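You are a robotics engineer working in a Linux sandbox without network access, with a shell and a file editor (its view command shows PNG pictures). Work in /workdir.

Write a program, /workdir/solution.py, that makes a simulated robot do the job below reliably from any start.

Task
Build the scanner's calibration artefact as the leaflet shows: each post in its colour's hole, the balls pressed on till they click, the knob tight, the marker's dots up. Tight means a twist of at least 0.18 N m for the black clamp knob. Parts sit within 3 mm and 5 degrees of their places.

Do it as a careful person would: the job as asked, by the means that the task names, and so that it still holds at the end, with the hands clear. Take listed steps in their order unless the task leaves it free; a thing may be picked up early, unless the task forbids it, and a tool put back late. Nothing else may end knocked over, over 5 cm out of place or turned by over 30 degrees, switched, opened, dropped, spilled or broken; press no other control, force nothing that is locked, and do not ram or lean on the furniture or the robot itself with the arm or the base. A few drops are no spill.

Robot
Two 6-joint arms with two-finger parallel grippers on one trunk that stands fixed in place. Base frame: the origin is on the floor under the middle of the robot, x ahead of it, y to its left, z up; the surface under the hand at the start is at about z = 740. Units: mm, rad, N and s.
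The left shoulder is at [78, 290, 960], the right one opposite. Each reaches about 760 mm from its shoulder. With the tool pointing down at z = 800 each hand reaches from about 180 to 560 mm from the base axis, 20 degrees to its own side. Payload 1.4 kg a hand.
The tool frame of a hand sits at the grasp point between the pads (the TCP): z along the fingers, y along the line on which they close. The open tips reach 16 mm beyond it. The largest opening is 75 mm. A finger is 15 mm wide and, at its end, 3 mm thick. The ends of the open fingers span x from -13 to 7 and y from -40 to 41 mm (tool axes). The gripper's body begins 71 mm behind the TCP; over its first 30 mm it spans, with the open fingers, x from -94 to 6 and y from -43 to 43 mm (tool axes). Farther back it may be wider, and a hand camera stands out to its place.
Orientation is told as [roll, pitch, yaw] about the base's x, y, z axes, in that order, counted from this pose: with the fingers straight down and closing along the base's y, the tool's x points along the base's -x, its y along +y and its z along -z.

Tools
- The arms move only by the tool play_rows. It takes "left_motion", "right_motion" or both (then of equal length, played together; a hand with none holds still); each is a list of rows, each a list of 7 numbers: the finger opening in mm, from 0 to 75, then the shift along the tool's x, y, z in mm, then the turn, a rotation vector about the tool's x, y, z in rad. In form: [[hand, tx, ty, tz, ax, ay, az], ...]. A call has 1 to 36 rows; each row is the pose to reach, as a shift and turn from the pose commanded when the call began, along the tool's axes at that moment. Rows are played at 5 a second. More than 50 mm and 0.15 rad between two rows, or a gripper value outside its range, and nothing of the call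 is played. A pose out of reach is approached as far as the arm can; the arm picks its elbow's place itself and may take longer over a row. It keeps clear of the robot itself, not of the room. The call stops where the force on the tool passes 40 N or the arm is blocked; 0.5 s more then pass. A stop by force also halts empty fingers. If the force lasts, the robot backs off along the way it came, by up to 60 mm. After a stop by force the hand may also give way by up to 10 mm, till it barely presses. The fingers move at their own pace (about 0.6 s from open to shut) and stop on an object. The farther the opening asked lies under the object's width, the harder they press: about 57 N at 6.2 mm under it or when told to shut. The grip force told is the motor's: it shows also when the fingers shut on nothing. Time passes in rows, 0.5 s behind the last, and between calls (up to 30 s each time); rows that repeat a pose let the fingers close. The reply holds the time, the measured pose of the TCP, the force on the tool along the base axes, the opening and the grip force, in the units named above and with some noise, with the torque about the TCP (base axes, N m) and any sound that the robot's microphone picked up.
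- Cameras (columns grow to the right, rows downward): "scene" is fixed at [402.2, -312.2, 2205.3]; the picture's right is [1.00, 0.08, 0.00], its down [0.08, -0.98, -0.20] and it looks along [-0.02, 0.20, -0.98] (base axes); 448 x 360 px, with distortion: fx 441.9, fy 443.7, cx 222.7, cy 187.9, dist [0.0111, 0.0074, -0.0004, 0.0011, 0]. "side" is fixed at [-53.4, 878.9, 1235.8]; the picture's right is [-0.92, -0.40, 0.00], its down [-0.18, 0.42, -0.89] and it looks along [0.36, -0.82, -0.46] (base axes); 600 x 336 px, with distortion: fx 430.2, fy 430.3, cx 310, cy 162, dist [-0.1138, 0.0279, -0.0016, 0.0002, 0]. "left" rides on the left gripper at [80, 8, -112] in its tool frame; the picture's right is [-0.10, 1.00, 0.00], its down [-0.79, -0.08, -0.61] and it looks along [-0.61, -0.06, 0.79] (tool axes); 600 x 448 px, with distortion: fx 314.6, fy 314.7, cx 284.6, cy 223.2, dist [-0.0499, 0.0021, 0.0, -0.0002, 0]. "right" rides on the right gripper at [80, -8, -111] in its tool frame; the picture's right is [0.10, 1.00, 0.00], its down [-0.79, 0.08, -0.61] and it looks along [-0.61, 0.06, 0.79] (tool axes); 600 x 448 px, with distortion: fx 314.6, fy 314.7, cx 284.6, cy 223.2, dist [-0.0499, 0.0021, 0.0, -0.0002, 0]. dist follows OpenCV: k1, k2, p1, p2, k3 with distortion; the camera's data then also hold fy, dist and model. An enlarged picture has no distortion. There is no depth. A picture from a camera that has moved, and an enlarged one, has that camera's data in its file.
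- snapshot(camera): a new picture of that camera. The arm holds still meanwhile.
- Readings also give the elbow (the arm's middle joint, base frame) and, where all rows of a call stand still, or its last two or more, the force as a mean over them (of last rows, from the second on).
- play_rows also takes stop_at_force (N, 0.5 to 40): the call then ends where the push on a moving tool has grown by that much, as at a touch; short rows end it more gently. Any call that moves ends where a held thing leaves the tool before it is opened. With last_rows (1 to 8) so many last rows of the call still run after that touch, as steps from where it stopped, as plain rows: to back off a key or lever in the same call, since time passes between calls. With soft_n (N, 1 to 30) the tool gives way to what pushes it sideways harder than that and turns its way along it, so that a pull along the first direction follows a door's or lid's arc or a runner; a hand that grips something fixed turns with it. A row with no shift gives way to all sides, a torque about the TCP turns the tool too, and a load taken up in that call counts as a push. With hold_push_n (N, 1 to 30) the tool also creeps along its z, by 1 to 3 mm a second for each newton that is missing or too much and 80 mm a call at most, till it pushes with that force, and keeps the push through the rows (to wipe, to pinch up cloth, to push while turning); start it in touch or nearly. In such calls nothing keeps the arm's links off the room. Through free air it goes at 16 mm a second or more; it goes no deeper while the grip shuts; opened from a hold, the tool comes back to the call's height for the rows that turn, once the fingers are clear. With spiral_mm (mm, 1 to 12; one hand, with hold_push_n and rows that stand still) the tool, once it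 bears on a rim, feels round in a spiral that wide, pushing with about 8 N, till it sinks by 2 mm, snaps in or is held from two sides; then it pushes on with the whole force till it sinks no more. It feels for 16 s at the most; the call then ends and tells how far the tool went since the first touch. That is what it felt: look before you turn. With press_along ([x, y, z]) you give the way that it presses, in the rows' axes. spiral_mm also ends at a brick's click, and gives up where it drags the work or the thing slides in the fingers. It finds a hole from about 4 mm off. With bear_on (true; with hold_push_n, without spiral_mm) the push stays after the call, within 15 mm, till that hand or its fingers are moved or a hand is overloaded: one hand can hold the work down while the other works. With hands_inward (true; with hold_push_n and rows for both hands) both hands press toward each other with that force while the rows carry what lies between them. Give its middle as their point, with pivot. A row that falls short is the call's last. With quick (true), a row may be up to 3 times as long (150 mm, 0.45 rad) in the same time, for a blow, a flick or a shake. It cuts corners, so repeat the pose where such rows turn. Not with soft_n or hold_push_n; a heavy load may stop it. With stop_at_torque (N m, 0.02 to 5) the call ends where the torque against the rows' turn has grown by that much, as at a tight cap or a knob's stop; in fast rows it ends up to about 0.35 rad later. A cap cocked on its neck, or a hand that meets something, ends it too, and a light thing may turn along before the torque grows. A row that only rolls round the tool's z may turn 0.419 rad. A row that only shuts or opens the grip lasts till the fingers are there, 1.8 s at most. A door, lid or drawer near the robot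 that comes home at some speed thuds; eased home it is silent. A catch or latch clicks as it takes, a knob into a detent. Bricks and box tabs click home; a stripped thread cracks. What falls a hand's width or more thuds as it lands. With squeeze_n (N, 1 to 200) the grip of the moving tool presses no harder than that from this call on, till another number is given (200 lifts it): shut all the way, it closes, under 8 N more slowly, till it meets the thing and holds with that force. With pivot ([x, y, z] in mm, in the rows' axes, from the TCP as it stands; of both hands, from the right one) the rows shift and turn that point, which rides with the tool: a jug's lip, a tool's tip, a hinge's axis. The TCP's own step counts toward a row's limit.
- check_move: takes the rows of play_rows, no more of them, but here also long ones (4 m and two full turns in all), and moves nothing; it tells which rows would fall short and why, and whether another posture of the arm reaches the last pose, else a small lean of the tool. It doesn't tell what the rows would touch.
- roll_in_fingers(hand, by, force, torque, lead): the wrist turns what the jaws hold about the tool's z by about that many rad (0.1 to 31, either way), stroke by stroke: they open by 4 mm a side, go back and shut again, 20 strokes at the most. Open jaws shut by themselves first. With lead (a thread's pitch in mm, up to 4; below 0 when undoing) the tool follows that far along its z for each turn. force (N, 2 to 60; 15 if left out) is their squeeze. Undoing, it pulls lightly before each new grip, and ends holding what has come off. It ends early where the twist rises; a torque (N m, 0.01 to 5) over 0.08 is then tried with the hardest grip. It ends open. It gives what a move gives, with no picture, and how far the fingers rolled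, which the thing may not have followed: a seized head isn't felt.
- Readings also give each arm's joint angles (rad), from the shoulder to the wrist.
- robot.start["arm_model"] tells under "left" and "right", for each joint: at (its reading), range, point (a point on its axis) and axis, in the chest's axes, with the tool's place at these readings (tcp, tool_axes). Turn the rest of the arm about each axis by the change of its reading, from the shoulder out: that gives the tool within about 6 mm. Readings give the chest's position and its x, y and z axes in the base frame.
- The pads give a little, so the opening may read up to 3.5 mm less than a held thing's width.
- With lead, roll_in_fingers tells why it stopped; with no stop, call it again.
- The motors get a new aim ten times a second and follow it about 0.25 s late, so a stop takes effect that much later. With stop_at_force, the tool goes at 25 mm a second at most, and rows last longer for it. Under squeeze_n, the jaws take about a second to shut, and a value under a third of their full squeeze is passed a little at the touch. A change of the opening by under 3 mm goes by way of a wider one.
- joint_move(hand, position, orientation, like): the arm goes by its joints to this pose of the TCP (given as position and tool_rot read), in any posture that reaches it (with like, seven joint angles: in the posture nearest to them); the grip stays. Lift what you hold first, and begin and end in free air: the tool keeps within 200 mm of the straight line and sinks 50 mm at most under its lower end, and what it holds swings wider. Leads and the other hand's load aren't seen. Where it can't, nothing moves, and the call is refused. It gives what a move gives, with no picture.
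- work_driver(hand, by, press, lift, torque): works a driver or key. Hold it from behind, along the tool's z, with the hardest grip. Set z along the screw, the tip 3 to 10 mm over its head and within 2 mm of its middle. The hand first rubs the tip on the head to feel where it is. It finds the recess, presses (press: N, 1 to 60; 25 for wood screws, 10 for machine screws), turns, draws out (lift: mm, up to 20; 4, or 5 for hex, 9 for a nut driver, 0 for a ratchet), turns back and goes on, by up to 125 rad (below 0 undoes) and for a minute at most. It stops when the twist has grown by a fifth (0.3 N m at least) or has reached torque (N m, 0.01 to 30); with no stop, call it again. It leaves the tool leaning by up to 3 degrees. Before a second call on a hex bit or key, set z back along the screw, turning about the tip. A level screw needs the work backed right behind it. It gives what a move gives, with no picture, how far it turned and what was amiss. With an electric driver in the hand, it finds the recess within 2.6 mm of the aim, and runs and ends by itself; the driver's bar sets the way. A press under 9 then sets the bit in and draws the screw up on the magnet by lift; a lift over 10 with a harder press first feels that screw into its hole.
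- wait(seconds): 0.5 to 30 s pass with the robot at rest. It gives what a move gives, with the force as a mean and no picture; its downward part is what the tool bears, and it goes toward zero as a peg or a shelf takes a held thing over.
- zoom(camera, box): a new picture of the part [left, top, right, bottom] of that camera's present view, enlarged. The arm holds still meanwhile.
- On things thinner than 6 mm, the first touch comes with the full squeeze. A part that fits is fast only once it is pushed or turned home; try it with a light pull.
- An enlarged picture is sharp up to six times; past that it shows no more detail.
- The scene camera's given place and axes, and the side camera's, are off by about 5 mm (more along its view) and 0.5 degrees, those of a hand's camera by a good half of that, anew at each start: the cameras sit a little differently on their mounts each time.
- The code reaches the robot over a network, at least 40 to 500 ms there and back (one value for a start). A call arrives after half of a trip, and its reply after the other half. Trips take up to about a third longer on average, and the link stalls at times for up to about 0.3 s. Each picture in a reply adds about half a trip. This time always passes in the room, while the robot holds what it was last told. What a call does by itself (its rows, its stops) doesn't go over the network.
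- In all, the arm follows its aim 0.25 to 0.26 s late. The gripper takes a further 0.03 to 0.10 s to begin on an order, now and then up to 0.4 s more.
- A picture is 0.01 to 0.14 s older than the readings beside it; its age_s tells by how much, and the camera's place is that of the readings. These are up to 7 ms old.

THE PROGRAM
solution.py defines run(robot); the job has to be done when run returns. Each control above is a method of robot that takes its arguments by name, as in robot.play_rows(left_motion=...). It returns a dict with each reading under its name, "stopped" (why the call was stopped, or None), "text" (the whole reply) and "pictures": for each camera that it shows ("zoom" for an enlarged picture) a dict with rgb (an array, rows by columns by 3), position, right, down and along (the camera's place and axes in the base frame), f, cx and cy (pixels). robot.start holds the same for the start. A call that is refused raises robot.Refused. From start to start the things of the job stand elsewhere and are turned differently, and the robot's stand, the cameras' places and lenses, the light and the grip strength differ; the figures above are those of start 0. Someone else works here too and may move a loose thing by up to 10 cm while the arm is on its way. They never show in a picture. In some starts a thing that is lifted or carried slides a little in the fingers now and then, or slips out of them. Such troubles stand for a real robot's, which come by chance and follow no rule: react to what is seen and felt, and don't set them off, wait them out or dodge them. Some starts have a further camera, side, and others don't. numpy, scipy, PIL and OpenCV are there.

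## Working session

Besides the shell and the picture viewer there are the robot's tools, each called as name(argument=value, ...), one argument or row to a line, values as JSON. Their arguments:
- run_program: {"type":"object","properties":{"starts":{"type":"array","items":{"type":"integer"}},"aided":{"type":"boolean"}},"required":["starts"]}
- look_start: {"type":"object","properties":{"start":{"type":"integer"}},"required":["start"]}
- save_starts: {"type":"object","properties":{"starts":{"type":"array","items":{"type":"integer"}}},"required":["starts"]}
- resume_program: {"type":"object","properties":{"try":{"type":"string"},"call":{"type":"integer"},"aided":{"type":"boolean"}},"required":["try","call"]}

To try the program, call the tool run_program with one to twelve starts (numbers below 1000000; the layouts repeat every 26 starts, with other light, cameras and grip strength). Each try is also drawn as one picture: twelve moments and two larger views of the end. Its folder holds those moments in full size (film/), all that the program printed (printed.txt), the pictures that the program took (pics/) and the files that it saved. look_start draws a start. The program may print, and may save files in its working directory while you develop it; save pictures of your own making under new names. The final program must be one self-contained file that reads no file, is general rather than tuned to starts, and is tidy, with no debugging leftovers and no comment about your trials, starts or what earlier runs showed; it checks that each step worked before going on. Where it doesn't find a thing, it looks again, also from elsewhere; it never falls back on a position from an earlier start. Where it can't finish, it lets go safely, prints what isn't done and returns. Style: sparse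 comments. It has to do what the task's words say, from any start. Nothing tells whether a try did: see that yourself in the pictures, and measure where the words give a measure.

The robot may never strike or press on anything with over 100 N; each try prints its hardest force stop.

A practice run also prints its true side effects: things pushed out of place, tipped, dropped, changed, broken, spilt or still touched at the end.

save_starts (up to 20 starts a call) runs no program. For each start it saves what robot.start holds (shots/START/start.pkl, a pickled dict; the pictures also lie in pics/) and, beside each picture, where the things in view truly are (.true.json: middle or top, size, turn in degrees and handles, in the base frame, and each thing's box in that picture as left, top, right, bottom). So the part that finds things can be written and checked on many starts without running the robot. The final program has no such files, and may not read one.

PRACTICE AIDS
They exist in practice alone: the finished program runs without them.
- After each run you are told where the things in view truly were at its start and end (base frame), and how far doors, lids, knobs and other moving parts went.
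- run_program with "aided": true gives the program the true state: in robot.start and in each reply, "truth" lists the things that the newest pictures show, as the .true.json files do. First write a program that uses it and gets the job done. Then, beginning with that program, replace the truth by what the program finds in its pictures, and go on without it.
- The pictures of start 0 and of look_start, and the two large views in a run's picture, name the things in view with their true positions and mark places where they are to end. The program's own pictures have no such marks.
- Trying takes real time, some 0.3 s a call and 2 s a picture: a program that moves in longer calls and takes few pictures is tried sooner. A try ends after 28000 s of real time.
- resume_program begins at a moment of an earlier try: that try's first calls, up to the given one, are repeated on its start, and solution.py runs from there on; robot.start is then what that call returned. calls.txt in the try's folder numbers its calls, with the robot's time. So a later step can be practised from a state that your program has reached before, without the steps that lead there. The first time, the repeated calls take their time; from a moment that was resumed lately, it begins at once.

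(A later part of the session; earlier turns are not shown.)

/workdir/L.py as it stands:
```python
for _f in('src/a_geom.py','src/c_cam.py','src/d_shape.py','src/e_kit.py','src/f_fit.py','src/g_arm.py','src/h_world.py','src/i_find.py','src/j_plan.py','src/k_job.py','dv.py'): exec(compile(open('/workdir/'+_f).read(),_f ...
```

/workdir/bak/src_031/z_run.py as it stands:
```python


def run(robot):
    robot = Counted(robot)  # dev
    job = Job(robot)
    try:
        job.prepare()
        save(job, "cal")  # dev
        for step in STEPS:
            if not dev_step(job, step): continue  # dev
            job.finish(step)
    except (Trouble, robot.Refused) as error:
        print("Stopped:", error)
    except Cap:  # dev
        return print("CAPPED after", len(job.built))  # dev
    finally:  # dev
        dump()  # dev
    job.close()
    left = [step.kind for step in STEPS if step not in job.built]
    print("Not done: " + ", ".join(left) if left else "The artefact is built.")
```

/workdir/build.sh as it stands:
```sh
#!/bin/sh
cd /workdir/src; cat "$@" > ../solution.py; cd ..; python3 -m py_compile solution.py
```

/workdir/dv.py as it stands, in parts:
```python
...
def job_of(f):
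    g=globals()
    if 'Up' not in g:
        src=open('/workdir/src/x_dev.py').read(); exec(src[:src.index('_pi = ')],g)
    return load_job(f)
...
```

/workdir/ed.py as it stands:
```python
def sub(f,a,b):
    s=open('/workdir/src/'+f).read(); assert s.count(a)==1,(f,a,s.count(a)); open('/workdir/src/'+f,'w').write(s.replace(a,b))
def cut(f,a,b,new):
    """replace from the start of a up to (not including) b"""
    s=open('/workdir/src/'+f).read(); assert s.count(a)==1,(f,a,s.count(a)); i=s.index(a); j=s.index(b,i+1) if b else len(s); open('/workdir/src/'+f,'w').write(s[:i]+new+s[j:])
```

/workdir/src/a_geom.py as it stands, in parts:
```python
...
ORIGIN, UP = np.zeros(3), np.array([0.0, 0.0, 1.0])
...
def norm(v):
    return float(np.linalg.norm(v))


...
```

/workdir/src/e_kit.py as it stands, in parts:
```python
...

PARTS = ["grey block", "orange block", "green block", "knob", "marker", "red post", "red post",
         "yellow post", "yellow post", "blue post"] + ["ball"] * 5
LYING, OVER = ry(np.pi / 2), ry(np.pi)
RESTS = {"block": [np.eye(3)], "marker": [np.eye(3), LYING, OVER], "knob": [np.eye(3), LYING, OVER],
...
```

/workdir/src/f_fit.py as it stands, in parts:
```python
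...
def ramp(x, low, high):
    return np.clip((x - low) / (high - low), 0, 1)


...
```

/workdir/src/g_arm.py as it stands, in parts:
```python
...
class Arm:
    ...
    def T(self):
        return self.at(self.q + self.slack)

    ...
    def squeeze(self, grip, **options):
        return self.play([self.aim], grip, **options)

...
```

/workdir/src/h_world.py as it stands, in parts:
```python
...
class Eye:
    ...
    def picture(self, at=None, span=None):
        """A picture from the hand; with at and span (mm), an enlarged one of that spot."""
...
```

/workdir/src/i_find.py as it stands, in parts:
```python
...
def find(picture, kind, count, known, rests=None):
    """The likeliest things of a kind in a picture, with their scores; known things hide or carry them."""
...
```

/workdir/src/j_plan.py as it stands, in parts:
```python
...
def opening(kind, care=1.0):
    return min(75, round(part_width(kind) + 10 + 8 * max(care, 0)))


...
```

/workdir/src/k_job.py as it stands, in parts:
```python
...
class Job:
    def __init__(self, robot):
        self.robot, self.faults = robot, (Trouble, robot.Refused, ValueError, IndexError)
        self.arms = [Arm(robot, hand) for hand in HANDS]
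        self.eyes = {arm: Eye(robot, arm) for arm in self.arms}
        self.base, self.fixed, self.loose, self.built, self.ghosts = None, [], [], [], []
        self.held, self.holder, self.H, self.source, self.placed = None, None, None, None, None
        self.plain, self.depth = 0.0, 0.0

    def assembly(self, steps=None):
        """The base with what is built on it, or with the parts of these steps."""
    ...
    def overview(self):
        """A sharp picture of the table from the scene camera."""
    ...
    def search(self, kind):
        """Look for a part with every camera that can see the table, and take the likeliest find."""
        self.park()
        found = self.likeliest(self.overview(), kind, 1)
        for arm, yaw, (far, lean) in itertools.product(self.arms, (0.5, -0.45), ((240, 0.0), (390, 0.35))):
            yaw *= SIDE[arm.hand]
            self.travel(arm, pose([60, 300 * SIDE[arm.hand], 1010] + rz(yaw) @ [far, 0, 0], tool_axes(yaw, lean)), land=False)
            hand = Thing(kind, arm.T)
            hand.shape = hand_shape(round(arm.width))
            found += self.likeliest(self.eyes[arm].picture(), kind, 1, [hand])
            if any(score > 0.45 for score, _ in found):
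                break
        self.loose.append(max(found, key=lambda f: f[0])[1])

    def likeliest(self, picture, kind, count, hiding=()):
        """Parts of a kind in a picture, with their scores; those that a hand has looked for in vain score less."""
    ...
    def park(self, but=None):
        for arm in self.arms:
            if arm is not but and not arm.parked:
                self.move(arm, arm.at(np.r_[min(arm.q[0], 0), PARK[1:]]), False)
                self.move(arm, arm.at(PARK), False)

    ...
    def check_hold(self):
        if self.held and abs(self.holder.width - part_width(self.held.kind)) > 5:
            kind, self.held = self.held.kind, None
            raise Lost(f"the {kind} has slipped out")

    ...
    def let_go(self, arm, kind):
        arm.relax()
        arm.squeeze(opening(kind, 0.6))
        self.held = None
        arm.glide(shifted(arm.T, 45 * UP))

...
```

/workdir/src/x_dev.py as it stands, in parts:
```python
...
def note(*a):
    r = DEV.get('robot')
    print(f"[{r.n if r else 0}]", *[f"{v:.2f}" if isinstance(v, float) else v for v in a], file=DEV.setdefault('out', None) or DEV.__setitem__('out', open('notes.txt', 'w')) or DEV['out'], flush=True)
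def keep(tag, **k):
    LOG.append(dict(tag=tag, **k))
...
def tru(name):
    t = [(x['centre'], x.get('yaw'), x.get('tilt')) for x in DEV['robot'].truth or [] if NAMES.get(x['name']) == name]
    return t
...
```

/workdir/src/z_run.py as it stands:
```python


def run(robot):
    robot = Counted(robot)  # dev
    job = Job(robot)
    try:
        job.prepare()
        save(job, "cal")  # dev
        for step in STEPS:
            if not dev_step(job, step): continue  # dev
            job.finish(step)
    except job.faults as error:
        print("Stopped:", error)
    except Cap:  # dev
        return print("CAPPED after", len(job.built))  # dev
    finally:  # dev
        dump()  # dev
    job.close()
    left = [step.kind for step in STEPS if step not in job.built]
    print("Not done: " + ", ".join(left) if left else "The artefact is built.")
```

```bash
cd /workdir; cat > /tmp/e.py <<'E'
exec(open('/workdir/ed.py').read())
sub('k_job.py','''        """Look for a part with every camera that can see the table, and take the likeliest find."""
        self.park()
        found = self.likeliest(self.overview(), kind, 1)''','''        """Look for a part with every camera that can see the table; it is likeliest near where a hand last let go."""
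        self.park()
        found = self.likeliest(self.overview(), kind, 3)''')
sub('k_job.py','found += self.likeliest(self.eyes[arm].picture(), kind, 1, [hand])','found += self.likeliest(self.eyes[arm].picture(), kind, 3, [hand])')
sub('k_job.py','''        self.loose.append(max(found, key=lambda f: f[0])[1])''','''        self.loose.append(max(found, key=lambda f: f[0] * (2 - ramp(norm(f[1].middle - self.released), 150, 300)))[1])''')
sub('k_job.py','self.plain, self.depth = 0.0, 0.0\n\n    def assembly','self.plain, self.depth, self.released = 0.0, 0.0, ORIGIN\n\n    def assembly')
sub('k_job.py','kind, self.held = self.held.kind, None','kind, self.held, self.released = self.held.kind, None, self.holder.T[:3, 3]')
sub('k_job.py','''        arm.squeeze(opening(kind, 0.6))
        self.held = None''','''        arm.squeeze(opening(kind, 0.6))
        self.held, self.released = None, arm.T[:3, 3]''')
sub('e_kit.py','''PARTS = ["grey block", "orange block", "green block", "knob", "marker", "red post", "red post",
         "yellow post", "yellow post", "blue post"] + ["ball"] * 5
''','')
E
grep -n "PARTS" src/[a-kxz]_*.py; python3 /tmp/e.py; cat src/g_arm.py src/h_world.py
```

```text
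src/e_kit.py:68:PARTS = ["grey block", "orange block", "green block", "knob", "marker", "red post", "red post",


# Moving an arm whose joints are soft and stick, and whose readings are off by a constant angle each.

STICK = np.radians([0.5, 1.5, 1.1, 0.9, 0.75, 0.85])
DROOP = np.radians([0.0, -0.27, -0.3, 0.0, 0.0, 0.0])
DOUBT = STICK[:, None, None] ** 2 * np.diag([0.4, 0.2]) ** 2
PLAY = np.radians([0.2, 0.08, 0.0, 0.08, 0.1, 0.08])
SETTLED = np.radians([0.3, 99.0, 0.6, 0.7, 0.6, 0.6])
STIFFNESS = np.array([80e3, 80e3, 80e3, 10e3, 10e3, 10e3])
PARK = np.array([-1.55, -0.45, 2.0, 1.39, np.pi / 2, 0.0])


class Trouble(Exception):
    """A step went wrong and has to be taken again."""


class Lost(Trouble):
    """A thing is not where it was last seen."""


def read_pose(reply, hand):
    R = Rotation.from_euler("xyz", reply[hand + "_tool_rot"]).as_matrix() @ DOWN
    return pose(reply[hand + "_position"], R)


def joints_at(hand, T, guess):
    """Joint angles for a pose that was read, kept near a guess: a stretched arm's pose alone tells them poorly."""
    points, axes, S = arm_frames(hand, guess)
    J = np.vstack([np.cross(axes, S[:3, 3] - points).T / 0.1, axes.T / 0.001])
    error = np.r_[(T - S)[:3, 3] / 0.1, turn_of(T @ inv(S)) / 0.001]
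    return guess + np.linalg.solve(J.T @ J + np.eye(6) / 0.0015 ** 2, J.T @ error)


class Arm:
    def __init__(self, robot, hand):
        self.robot, self.hand = robot, hand
        self.offset, self.shift, self.mount = np.zeros(6), np.zeros(3), nominal_mount(hand)
        self.clicked, self.adrift, self.barred = False, False, []
        self.take(robot.start)
        self.aim, self.grip, self.slack = self.q.copy(), 75.0, np.zeros(6)
        self.droop, self.stick, self.doubt = DROOP.copy(), STICK.copy(), DOUBT.copy()

    def listen(self, reply):
        self.clicked |= bool(re.search("heard:.*(snap|click)", reply.get("text", "")))

    def take(self, reply):
        self.reply = reply
        self.listen(reply)
        self.q = joints_at(self.hand, read_pose(reply, self.hand), np.delete(reply[self.hand + "_joint angles"], 2))
        self.width = reply[self.hand + "_grip_width"]

    def at(self, q):
        return shifted(fk(self.hand, q + self.offset), self.shift)

    @property
    def T(self):
        return self.at(self.q + self.slack)

    @property
    def parked(self):
        return np.abs(self.q - PARK).max() < 0.15

    def reach(self, T):
        return ik(self.hand, shifted(T, -self.shift), self.offset)

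    def solve(self, T):
        """The readings for the nearest pose within reach."""
        return np.clip(self.reach(T)[0], Q_LOW + 0.04, Q_HIGH - 0.04)

    def jacobian(self, point):
        points, axes, _ = arm_frames(self.hand, self.q + self.offset)
        return np.vstack([np.cross(axes, point - self.shift - points).T, axes.T])

    def lever(self, point):
        """How far a point of the tool sinks per radian of q1."""
        return abs(self.jacobian(apply(self.T, point))[2, 1])

    def raised(self, T, height):
        """The pose from which q1 alone lowers the tool by about height to T."""
        return self.at(self.solve(T) - np.eye(6)[1] * height / norm(T[:2, 3] - [60, 300 * SIDE[self.hand]]))

    def adapt(self, way, goal):
        """Learn how much joints droop and stick, from how they missed a goal that they came at one way."""
        self.forget(0.02)
        effect = np.c_[np.abs(way), way]
        spread = (self.doubt * effect[:, None]).sum(2)
        gain = spread / ((spread * effect).sum(1, keepdims=True) + np.radians(0.2) ** 2)
        droop, stick = gain.T * np.clip(goal - self.q, -STICK, STICK)
        self.doubt -= gain[:, :, None] * spread[:, None]
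        self.droop = np.clip(self.droop + droop, DROOP - 1.4 * STICK, DROOP + 1.4 * STICK)
        self.stick = np.clip(self.stick + stick, 0.5 * STICK, 1.5 * STICK)

    def forget(self, share):
        """What was learnt fades, as posture and load change."""
        self.droop += share * (DROOP - self.droop)
        self.stick += share * (STICK - self.stick) / 4
        self.doubt += share * (DOUBT - self.doubt)

    def rows(self, path):
        start = fk(self.hand, self.aim)
        return [[float(self.grip), *map(float, gap(start, fk(self.hand, q)))] for q in path]

    def pace(self, path, step=45.0, spin=0.14):
        """The path with rows put in wherever it would go too fast."""
        paced, last = [], self.aim
        for q in path:
            q = np.clip(q, Q_LOW + 0.02, Q_HIGH - 0.02)
            for n in range(1, 200):
                part = np.linspace(last, q, n + 1)
                poses = [fk(self.hand, p) for p in part]
                d = np.array([gap(a, b) for a, b in zip(poses, poses[1:])])
                if np.linalg.norm(d[:, :3], axis=1).max() < step and np.linalg.norm(d[:, 3:], axis=1).max() < spin:
                    break
            paced += list(part[1:])
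            last = q
        return paced

    def play(self, path, grip=None, **options):
        self.grip = self.grip if grip is None else grip
        path = self.pace(path)
        motor, link = self.q, self.q + self.slack
        for q in path:
            motor = np.clip(motor, q - self.droop - self.stick, q - self.droop + self.stick)
            link = np.clip(link, motor - PLAY, motor + PLAY)
        self.slack = link - motor
        for i in range(0, len(path), 36):
            part = path[i:i + 36]
            self.take(self.robot.play_rows(**{self.hand + "_motion": self.rows(part)}, **options))
            self.aim = np.array(part[-1])
            if self.reply["stopped"]:
                self.aim, self.adrift = self.q.copy(), True
                return self.reply["stopped"]
            if "out of reach" in self.reply["text"]:
                note("SHORT", np.degrees(self.q), body_room(self.hand, np.array(part), round(self.grip)).min())  # dev
                self.barred.append(self.at(path[-1]))
                self.regain()
                raise Trouble("the arm fell short")

    def regain(self):
        """After a row that fell short the commanded pose is unknown: rise, then go by the joints."""
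        rise = self.T[:3, :3].T @ [15, 0, 45]
        rows = [[float(self.grip), *(rise * k).tolist(), 0, 0, 0] for k in (0.3, 0.6, 1, 1)]
        self.take(self.robot.play_rows(**{self.hand + "_motion": rows}))
        self.sync()

    def sync(self):
        """Rows count from the commanded pose; a move by the joints to where the arm is makes that pose known again."""
        q = np.clip(self.q + self.droop, Q_LOW + 0.03, Q_HIGH - 0.03)
        T = fk(self.hand, q)
        rot = Rotation.from_matrix(T[:3, :3] @ DOWN).as_euler("xyz")
        before = self.q  # dev
        try:
            self.take(self.robot.joint_move(hand=self.hand, position=T[:3, 3].tolist(), orientation=rot.tolist(),
                                            like=np.insert(q, 2, 0.0).tolist()))
            self.aim, self.adrift = q, False
        except self.robot.Refused as error:
            note("SYNC REFUSED", str(error)[:150])  # dev
            self.adrift = True
        if np.abs(before - self.q).max() > 0.01: note("SYNC MOVED", np.degrees(self.q - before))  # dev

    def steer(self, path, **options):
        if self.adrift:
            self.sync()
        return self.play([q + self.droop for q in path], **options)

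    def line(self, A, B, step):
        d = gap(A, B)
        n = max(1, int(np.ceil(max(norm(d[:3]), 300 * norm(d[3:])) / step)))
        return [self.solve(between(A, B, (i + 1) / n)) for i in range(n)]

    def follow(self, path):
        """Lead the sticking joints along a path, and leave them unloaded at its end, lest they creep on."""
        commands, at, lag = [], self.q.copy(), 0.0
        for q in path:
            moves = np.abs(q - at) > 0.2 * STICK
            lag = np.where(moves, np.sign(q - at) * self.stick, lag)
            at = np.where(moves, q, at)
            commands.append(at + lag)
        return self.steer([self.q + 0.8 * (commands[0] - path[0])] + commands + [commands[-1]] * 2 + [at])

    def glide(self, T, step=8.0):
        return self.follow([q - self.slack for q in self.line(self.T, T, step)])

    def trim(self, dq):
        """Move single joints a little: each backs off, then comes at its goal from one side; q1 from above."""
        way = np.sign(dq)
        way[1] = abs(way[1])
        goal = self.q + self.slack + dq + np.where(way, way * PLAY, -self.slack)
        back, last = goal - way * (self.stick + STICK), goal + way * self.stick
        stopped = self.steer([back, *np.linspace(back, last, 4), last, last, goal])
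        keep('trim', hand=self.hand, way=way, err=self.q - goal, lag=last - goal + self.droop, call=DEV['robot'].n)  # dev
        if not stopped:
            self.adapt(way, goal)

    def push(self, point, force, shake=True, roll=0.8):
        """Press straight down on a point of the tool; the joints shake so that their friction takes no side force."""
        q = self.q - force / 0.88 * self.jacobian(apply(self.T, point))[2] / STIFFNESS
        beats = [q + self.stick * [0, b, -a * b, k * a, k * b, k * b * roll]
                 for k in (1.7, 1.4, 1.1) for a, b in ((1, 1), (-1, 1), (-1, -1), (1, -1))]
        self.steer([(self.q + q) / 2, q] + beats * shake + [q, q])

    def relax(self):
        return self.play([self.q + self.droop] * 2)

    def squeeze(self, grip, **options):
        return self.play([self.aim], grip, **options)

    def settle(self, T, clear=0):
        """Bring each joint but q1 near its angle at pose T, staying clear above that. Tells whether any had to move."""
        q = self.solve(T)
        for n in range(4):
            dq = q - self.q - self.slack
            over = min(self.T[2, 3] - T[2, 3], dq[1] * self.lever(ORIGIN))
            dq *= np.abs(dq) > SETTLED
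            if not dq.any():
                break
            if clear and np.abs(dq).max() > 0.04:
                self.glide(self.raised(T, clear + 8))
                continue
            if clear and over < clear:
                self.dip(ORIGIN, over - clear - 6)
            self.trim(dq)
        return n > 0

    def correction(self, point, goal, yaw=None):
        """Turns of the wrist and q1 that take a point of the tool to goal and its yaw to yaw's, and their sizes in mm."""
        p = apply(self.T, point)
        J = self.jacobian(p)
        rows, joints = ([0, 1, 2], [1, 3, 4]) if yaw is None else ([0, 1, 2, 5], [1, 3, 4, 5])
        error = np.r_[goal - p, 0, 0, 0 if yaw is None else turn_of(yaw @ inv(self.T))[2]]
        dq = np.zeros(6)
        dq[joints] = np.linalg.solve(J[np.ix_(rows, joints)], error[rows])
        level = J[:2, :5] - np.outer(J[:2, 1], J[2, :5] / J[2, 1])
        return dq, np.abs(dq) * np.r_[np.linalg.norm(level, axis=0), 60]

    def nudge(self, point, goal, yaw, within):
        """Trim the wrist till q1 alone would take a point of the tool to goal."""
        for n in range(9):
            dq, size = self.correction(point, goal, yaw)
            dq *= size > within * (1 + n / 8)
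            if not dq.any():
                break
            self.trim(np.clip(dq, -0.05, 0.05))

    def dip(self, point, depth, touch=False):
        """Lower a point of the tool by depth with q1 alone, or raise it; to touch there, go a little farther."""
        way, dq = np.eye(6)[1] * (np.sign(depth) or 1), abs(depth) / self.lever(point) + 0.012 * touch
        goal, lag = self.q + way * dq, self.stick[1]
        steps = [0.8 * lag, *(lag + dq * np.array([0.25, 0.5, 0.75, 1, 1, 1])), dq]
        if not self.steer([self.q + way * step for step in steps]) and not touch and dq > 0.012:
            self.adapt(way, goal)

    def close_in(self, T, turned):
        """Bring the open fingers down to T, and to its yaw if turned. Tells how far off they stay."""
        for n in range(5):
            dq, size = self.correction(ORIGIN, T[:3, 3], T if turned else None)
            if norm(self.T[:3, 3] - T[:3, 3]) < 2.2 + 0.4 * n and size[5] < 2:
                break
            if np.abs(dq[3:5]).max() > 0.04:
                dq = self.solve(T) - self.q - self.slack
            self.trim(dq * (np.abs(dq) > [0.004, 0, 0.007, 0.004, 0.005, 0.015]))
        return norm(self.T[:3, 3] - T[:3, 3])


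class Thing:
    def __init__(self, kind, T):
        self.kind, self.shape, self.T = kind, SHAPES[kind], T
        self.inspected, self.set_aside = False, False

    @property
    def middle(self):
        return apply(self.T, self.shape.middle)


class Eye:
    """A hand's camera, and the calibration of its arm from sightings of things that were surveyed."""

    def __init__(self, robot, arm):
        self.robot, self.arm, self.sightings = robot, arm, []
        data = robot.start["pictures"][arm.hand]
        self.lens, self.cast = View(data), colour_cast(data["rgb"])
        self.told = inv(self.lens.T) @ read_pose(robot.start, arm.hand)
        fit = Fit([Picture(data, self.cast)], finger_shape(arm.width), inv(arm.mount), [2.0] * 3 + [0.004] * 3, search=5)
        arm.mount = inv(fit.T)
        # The offsets are small, and with the arm's shift they leave the fingers about right in the middle of the table.
        points, axes, T = arm_frames(arm.hand, ik(arm.hand, pose([380, 170 * SIDE[arm.hand], 800], DOWN))[0])
        errors = np.eye(9)
        errors[6:, :6] = np.cross(axes, T[:3, 3] - points).T
        self.prior = errors.T @ np.diag(np.array([0.01, 0.01, 0.01, 0.06, 0.03, 0.05, 14, 12, 5]) ** -2) @ errors

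    @property
    def T(self):
        return self.arm.T @ self.arm.mount

    def picture(self, at=None, span=None):
        """A picture from the hand; with at and span (mm), an enlarged one of that spot."""
        hand, lens = self.arm.hand, self.lens
        if at is None:
            reply = self.robot.snapshot(camera=hand)
        else:
            P = apply(inv(self.T), at)
            half = lens.size / 2 * np.clip(span * lens.f[0] / abs(P[2]) / lens.size[1], 0.2, 1.0)
            middle = np.clip(lens.pixel(P), half, lens.size - half)
            corners = [int(v) for v in (*(middle - half), *(middle + half))]
            reply = self.robot.zoom(camera=hand, box=corners)
        self.arm.listen(reply)
        picture = Picture(reply["pictures"][hand if at is None else "zoom"], self.cast)
        before = self.arm.T  # dev
        self.arm.q = joints_at(hand, picture.T @ self.told, self.arm.q)
        if norm(gap(before, self.arm.T)[:3]) > 0.7: note("CREPT", self.arm.T[:3, 3] - before[:3, 3])  # dev
        picture.T = self.T
        return picture

    def hiding(self, things=()):
        """The hand and these things, in the camera's axes."""
        back = inv(self.T)
        return [(hand_shape(round(self.arm.width)), inv(self.arm.mount))] + [(t.shape, back @ t.T) for t in things]

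    def learn(self, seen, known, noise):
        """Fit the arm's offsets anew, with one more thing seen at one pose (camera axes) and known at another."""
        arm = self.arm
        self.sightings = [s for s in self.sightings if np.abs(s[0] - arm.q).max() > 0.12 or s[3][3] != noise[3]]
        self.sightings.append((arm.q + arm.slack, arm.mount @ seen, known, np.array(noise, float)))
        x = np.r_[arm.offset, arm.shift]
        for stage in range(5):
            A, b = self.prior, -self.prior @ x
            for q, X, W, sigma in self.sightings:
                points, axes, T = arm_frames(arm.hand, q + x[:6])
                S = T @ X
                J = np.c_[np.vstack([np.cross(axes, S[:3, 3] - points).T, axes.T]), np.eye(6)[:, :3]] / sigma[:, None]
                e = np.r_[W[:3, 3] - S[:3, 3] - x[6:], turn_of(W @ inv(S))] / sigma
                w = 1 / (1 + e @ e / 30) if stage > 1 else 1.0
                A, b = A + w * J.T @ J, b + w * J.T @ e
            x += np.linalg.solve(A, b)
        arm.offset, arm.shift = x[:6], x[6:]


def wide_fit(picture, shape, guess, others, search, rolls, sizes):
    """The best of several fits, started turned about the line of sight and nearer or farther."""
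    middle, starts = apply(guess, shape.middle), []
    for roll, size in itertools.product(rolls, sizes):
        T = shifted(pose(R=turn(roll * unit(middle))) @ guess, (size - 1) * middle)
        trace = Trace(picture, shape, T, others)
        if len(trace.P) > 8:
            score, grid = trace.shifts(search * trace.scale)
            mid = trace.uv.mean(0)
            starts.append((score.max(), pose(R=swing(picture.ray(mid), picture.ray(mid + grid[score.argmax()]))) @ T))
    fits = []
    for T in [T for _, T in sorted(starts, key=lambda s: -s[0])[:3]] or [guess]:
        for _ in range(2):
            fit = Fit([picture], shape, T, [15] * 3 + [0.08] * 3, others)
            T = fit.T
        fits.append(fit)
    return max(fits, key=lambda f: f.support)


# The way that a ball's collar points. Votes are for each of a set of ways, in the camera's axes.

WAYS = directions(3000)[600:]


def in_view(fit, P):
    seen = fit.pictures[0].inside(fit.pictures[0].pixel(P), 2)
    for other, S in fit.others:
        back = inv(S)
        seen &= other.first_hit(back[:3, 3], apply(back, P), 1.0)[0] > 1.01
    return seen


def edge_votes(fit, ways):
    """Sharp edges along the collar's rim and sides."""
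    picture, centre = fit.pictures[0], apply(fit.T, BALL_Z * UP)
    scale, sight, D = picture.f[0] / norm(centre), unit(centre), ways[:, None]
    u, a = unit(np.cross(D, sight)), np.linspace(0, 2 * np.pi, 32, endpoint=False)[:, None]
    out = np.cos(a) * u + np.sin(a) * np.cross(D, u)
    sides = [h * D + s * COLLAR * u for h in (15.0, 16.3, 17.6, 18.9) for s in (-1, 1)]
    P, along = np.hstack([BALL_Z * D + COLLAR * out, *sides]), np.hstack([np.cross(D, out), *[D] * 8])
    length = np.c_[1.57 * ((out @ sight < 0) | (D @ sight < 0)), np.full((len(D), 8), 2.0)]
    beside = np.linalg.norm(np.cross(P, sight), axis=-1) - BALL_R
    length *= (np.abs(beside) > 0.3 + 2.5 / scale) & ((beside > 0) | (P @ sight < 0))
    length[length > 0] *= in_view(fit, centre + P[length > 0])
    uv = picture.pixel(centre + P)
    tangent = (picture.pixel(centre + P + along) - uv) / scale
    normal, near = unit(tangent)[..., ::-1] * [1, -1], max(1.0, 0.5 * scale)

    def slope(k):
        a, b = (sample(picture.vivid, uv + (k + d) * normal) for d in (-1, 1))
        return np.sqrt(((a - b) ** 2).mean(-1)) / (4 + 0.024 * (a + b).mean(-1))

    edge = np.maximum(np.max([slope(k) for k in (-near, 0, near)], 0) - 0.35 * (slope(-near - 3) + slope(near + 3)), 0)
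    return ((edge / (1 + edge) - np.where(beside > 0, 0.2, 0.35)) * length * np.linalg.norm(tangent, axis=-1)).sum(1)


def colour_votes(fit, ways):
    """Colours beside the sphere that are no mere shade of its surroundings."""
    picture, centre = fit.pictures[0], apply(fit.T, BALL_Z * UP)
    ring = circle(ORIGIN, centre, 1.0, 0.07)[0]
    P = np.arange(BALL_R + 0.7, BALL_R + 5.6, 0.7)[:, None, None] * ring
    close, far = (np.log(sample(picture.smooth, picture.pixel(centre + Q)) + 8) for Q in (P, np.array([24 * ring, 27 * ring])))
    d = close[:, None] - np.vstack([np.roll(far, k, 1) for k in range(-10, 11, 5)])
    light = d.mean(-1)
    odd = (3 * d.var(-1) / (0.02 + 0.04 * np.abs(light)) ** 2 + (np.maximum(light, 0) / 0.08) ** 2).min(1).ravel()
    P, across = P.reshape(-1, 3), unit(np.cross(ways, centre))
    x, y, facing = unit(np.cross(centre, across)) @ P.T, across @ P.T, np.abs(ways @ unit(centre))[:, None]
    end = BALL_Z * np.sqrt(1 - facing ** 2) + facing * np.sqrt(np.maximum(COLLAR ** 2 - y * y, 0))
    return ((np.abs(y) < COLLAR) & (x > 0) & (x < end)) @ ((odd / (1 + odd) - 0.35) * in_view(fit, centre + P))


def pointed(T, way):
    """A ball's pose, turned about its centre so that its collar points that way."""
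    R = swing(-T[:3, 2], way) @ T[:3, :3]
    return pose(apply(T, BALL_Z * UP) - BALL_Z * R[:, 2], R)


def dots_amiss(fit):
    """Whether the marker's large face in view is the other one than the fit has it."""
    picture, eye = fit.pictures[0], inv(fit.T)[:3, 3]
    if abs(eye[2] - 11) < 25:
        return False
    dots, gaps = (apply(fit.T, [(x, y, 22 * (eye[2] > 11)) for x in at for y in at]) for at in ((-12.9, 0, 12.9), (-6.45, 6.45)))
    dark, light = (np.median(sample(picture.smooth, picture.pixel(P)[None]).mean(-1)) for P in (dots, gaps))
    note("dots", dark, light, eye[2] > 11)  # dev
    return (light > 1.2 * dark) != (eye[2] > 11)
```

```bash
cd /workdir; cat > final.py <<'E'
import re,ast
files=[f for f in open('lib.txt').read().split() if f!='x_dev.py']+['z_run.py']
src=''.join(open('src/'+f).read() for f in files)
src=''.join(l for l in src.splitlines(True) if not l.rstrip().endswith('# dev'))
src=src.replace('except self.robot.Refused as error:','except self.robot.Refused:')
src=re.sub(r'\n{4,}','\n\n\n',src)
ast.parse(src); open('solution.py','w').write(src)
print(len(src.splitlines()),'lines;',[w for w in('note(','keep(','DEV','tru(','dev','truth','pickle','open(') if w in src])
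E
python3 final.py; python3 -m pyflakes solution.py 2>&1 | head; ./build.sh $(cat lib.txt) z_run.py; mkdir -p bak/src_033; cp src/*.py bak/src_033/; df -h /workdir | tail -1; du -sh runs
```

```text
2185 lines; []
python3.13: No module named pyflakes
/dev/vda        252G  9.1G   73G  12% /
7.1G	runs
```

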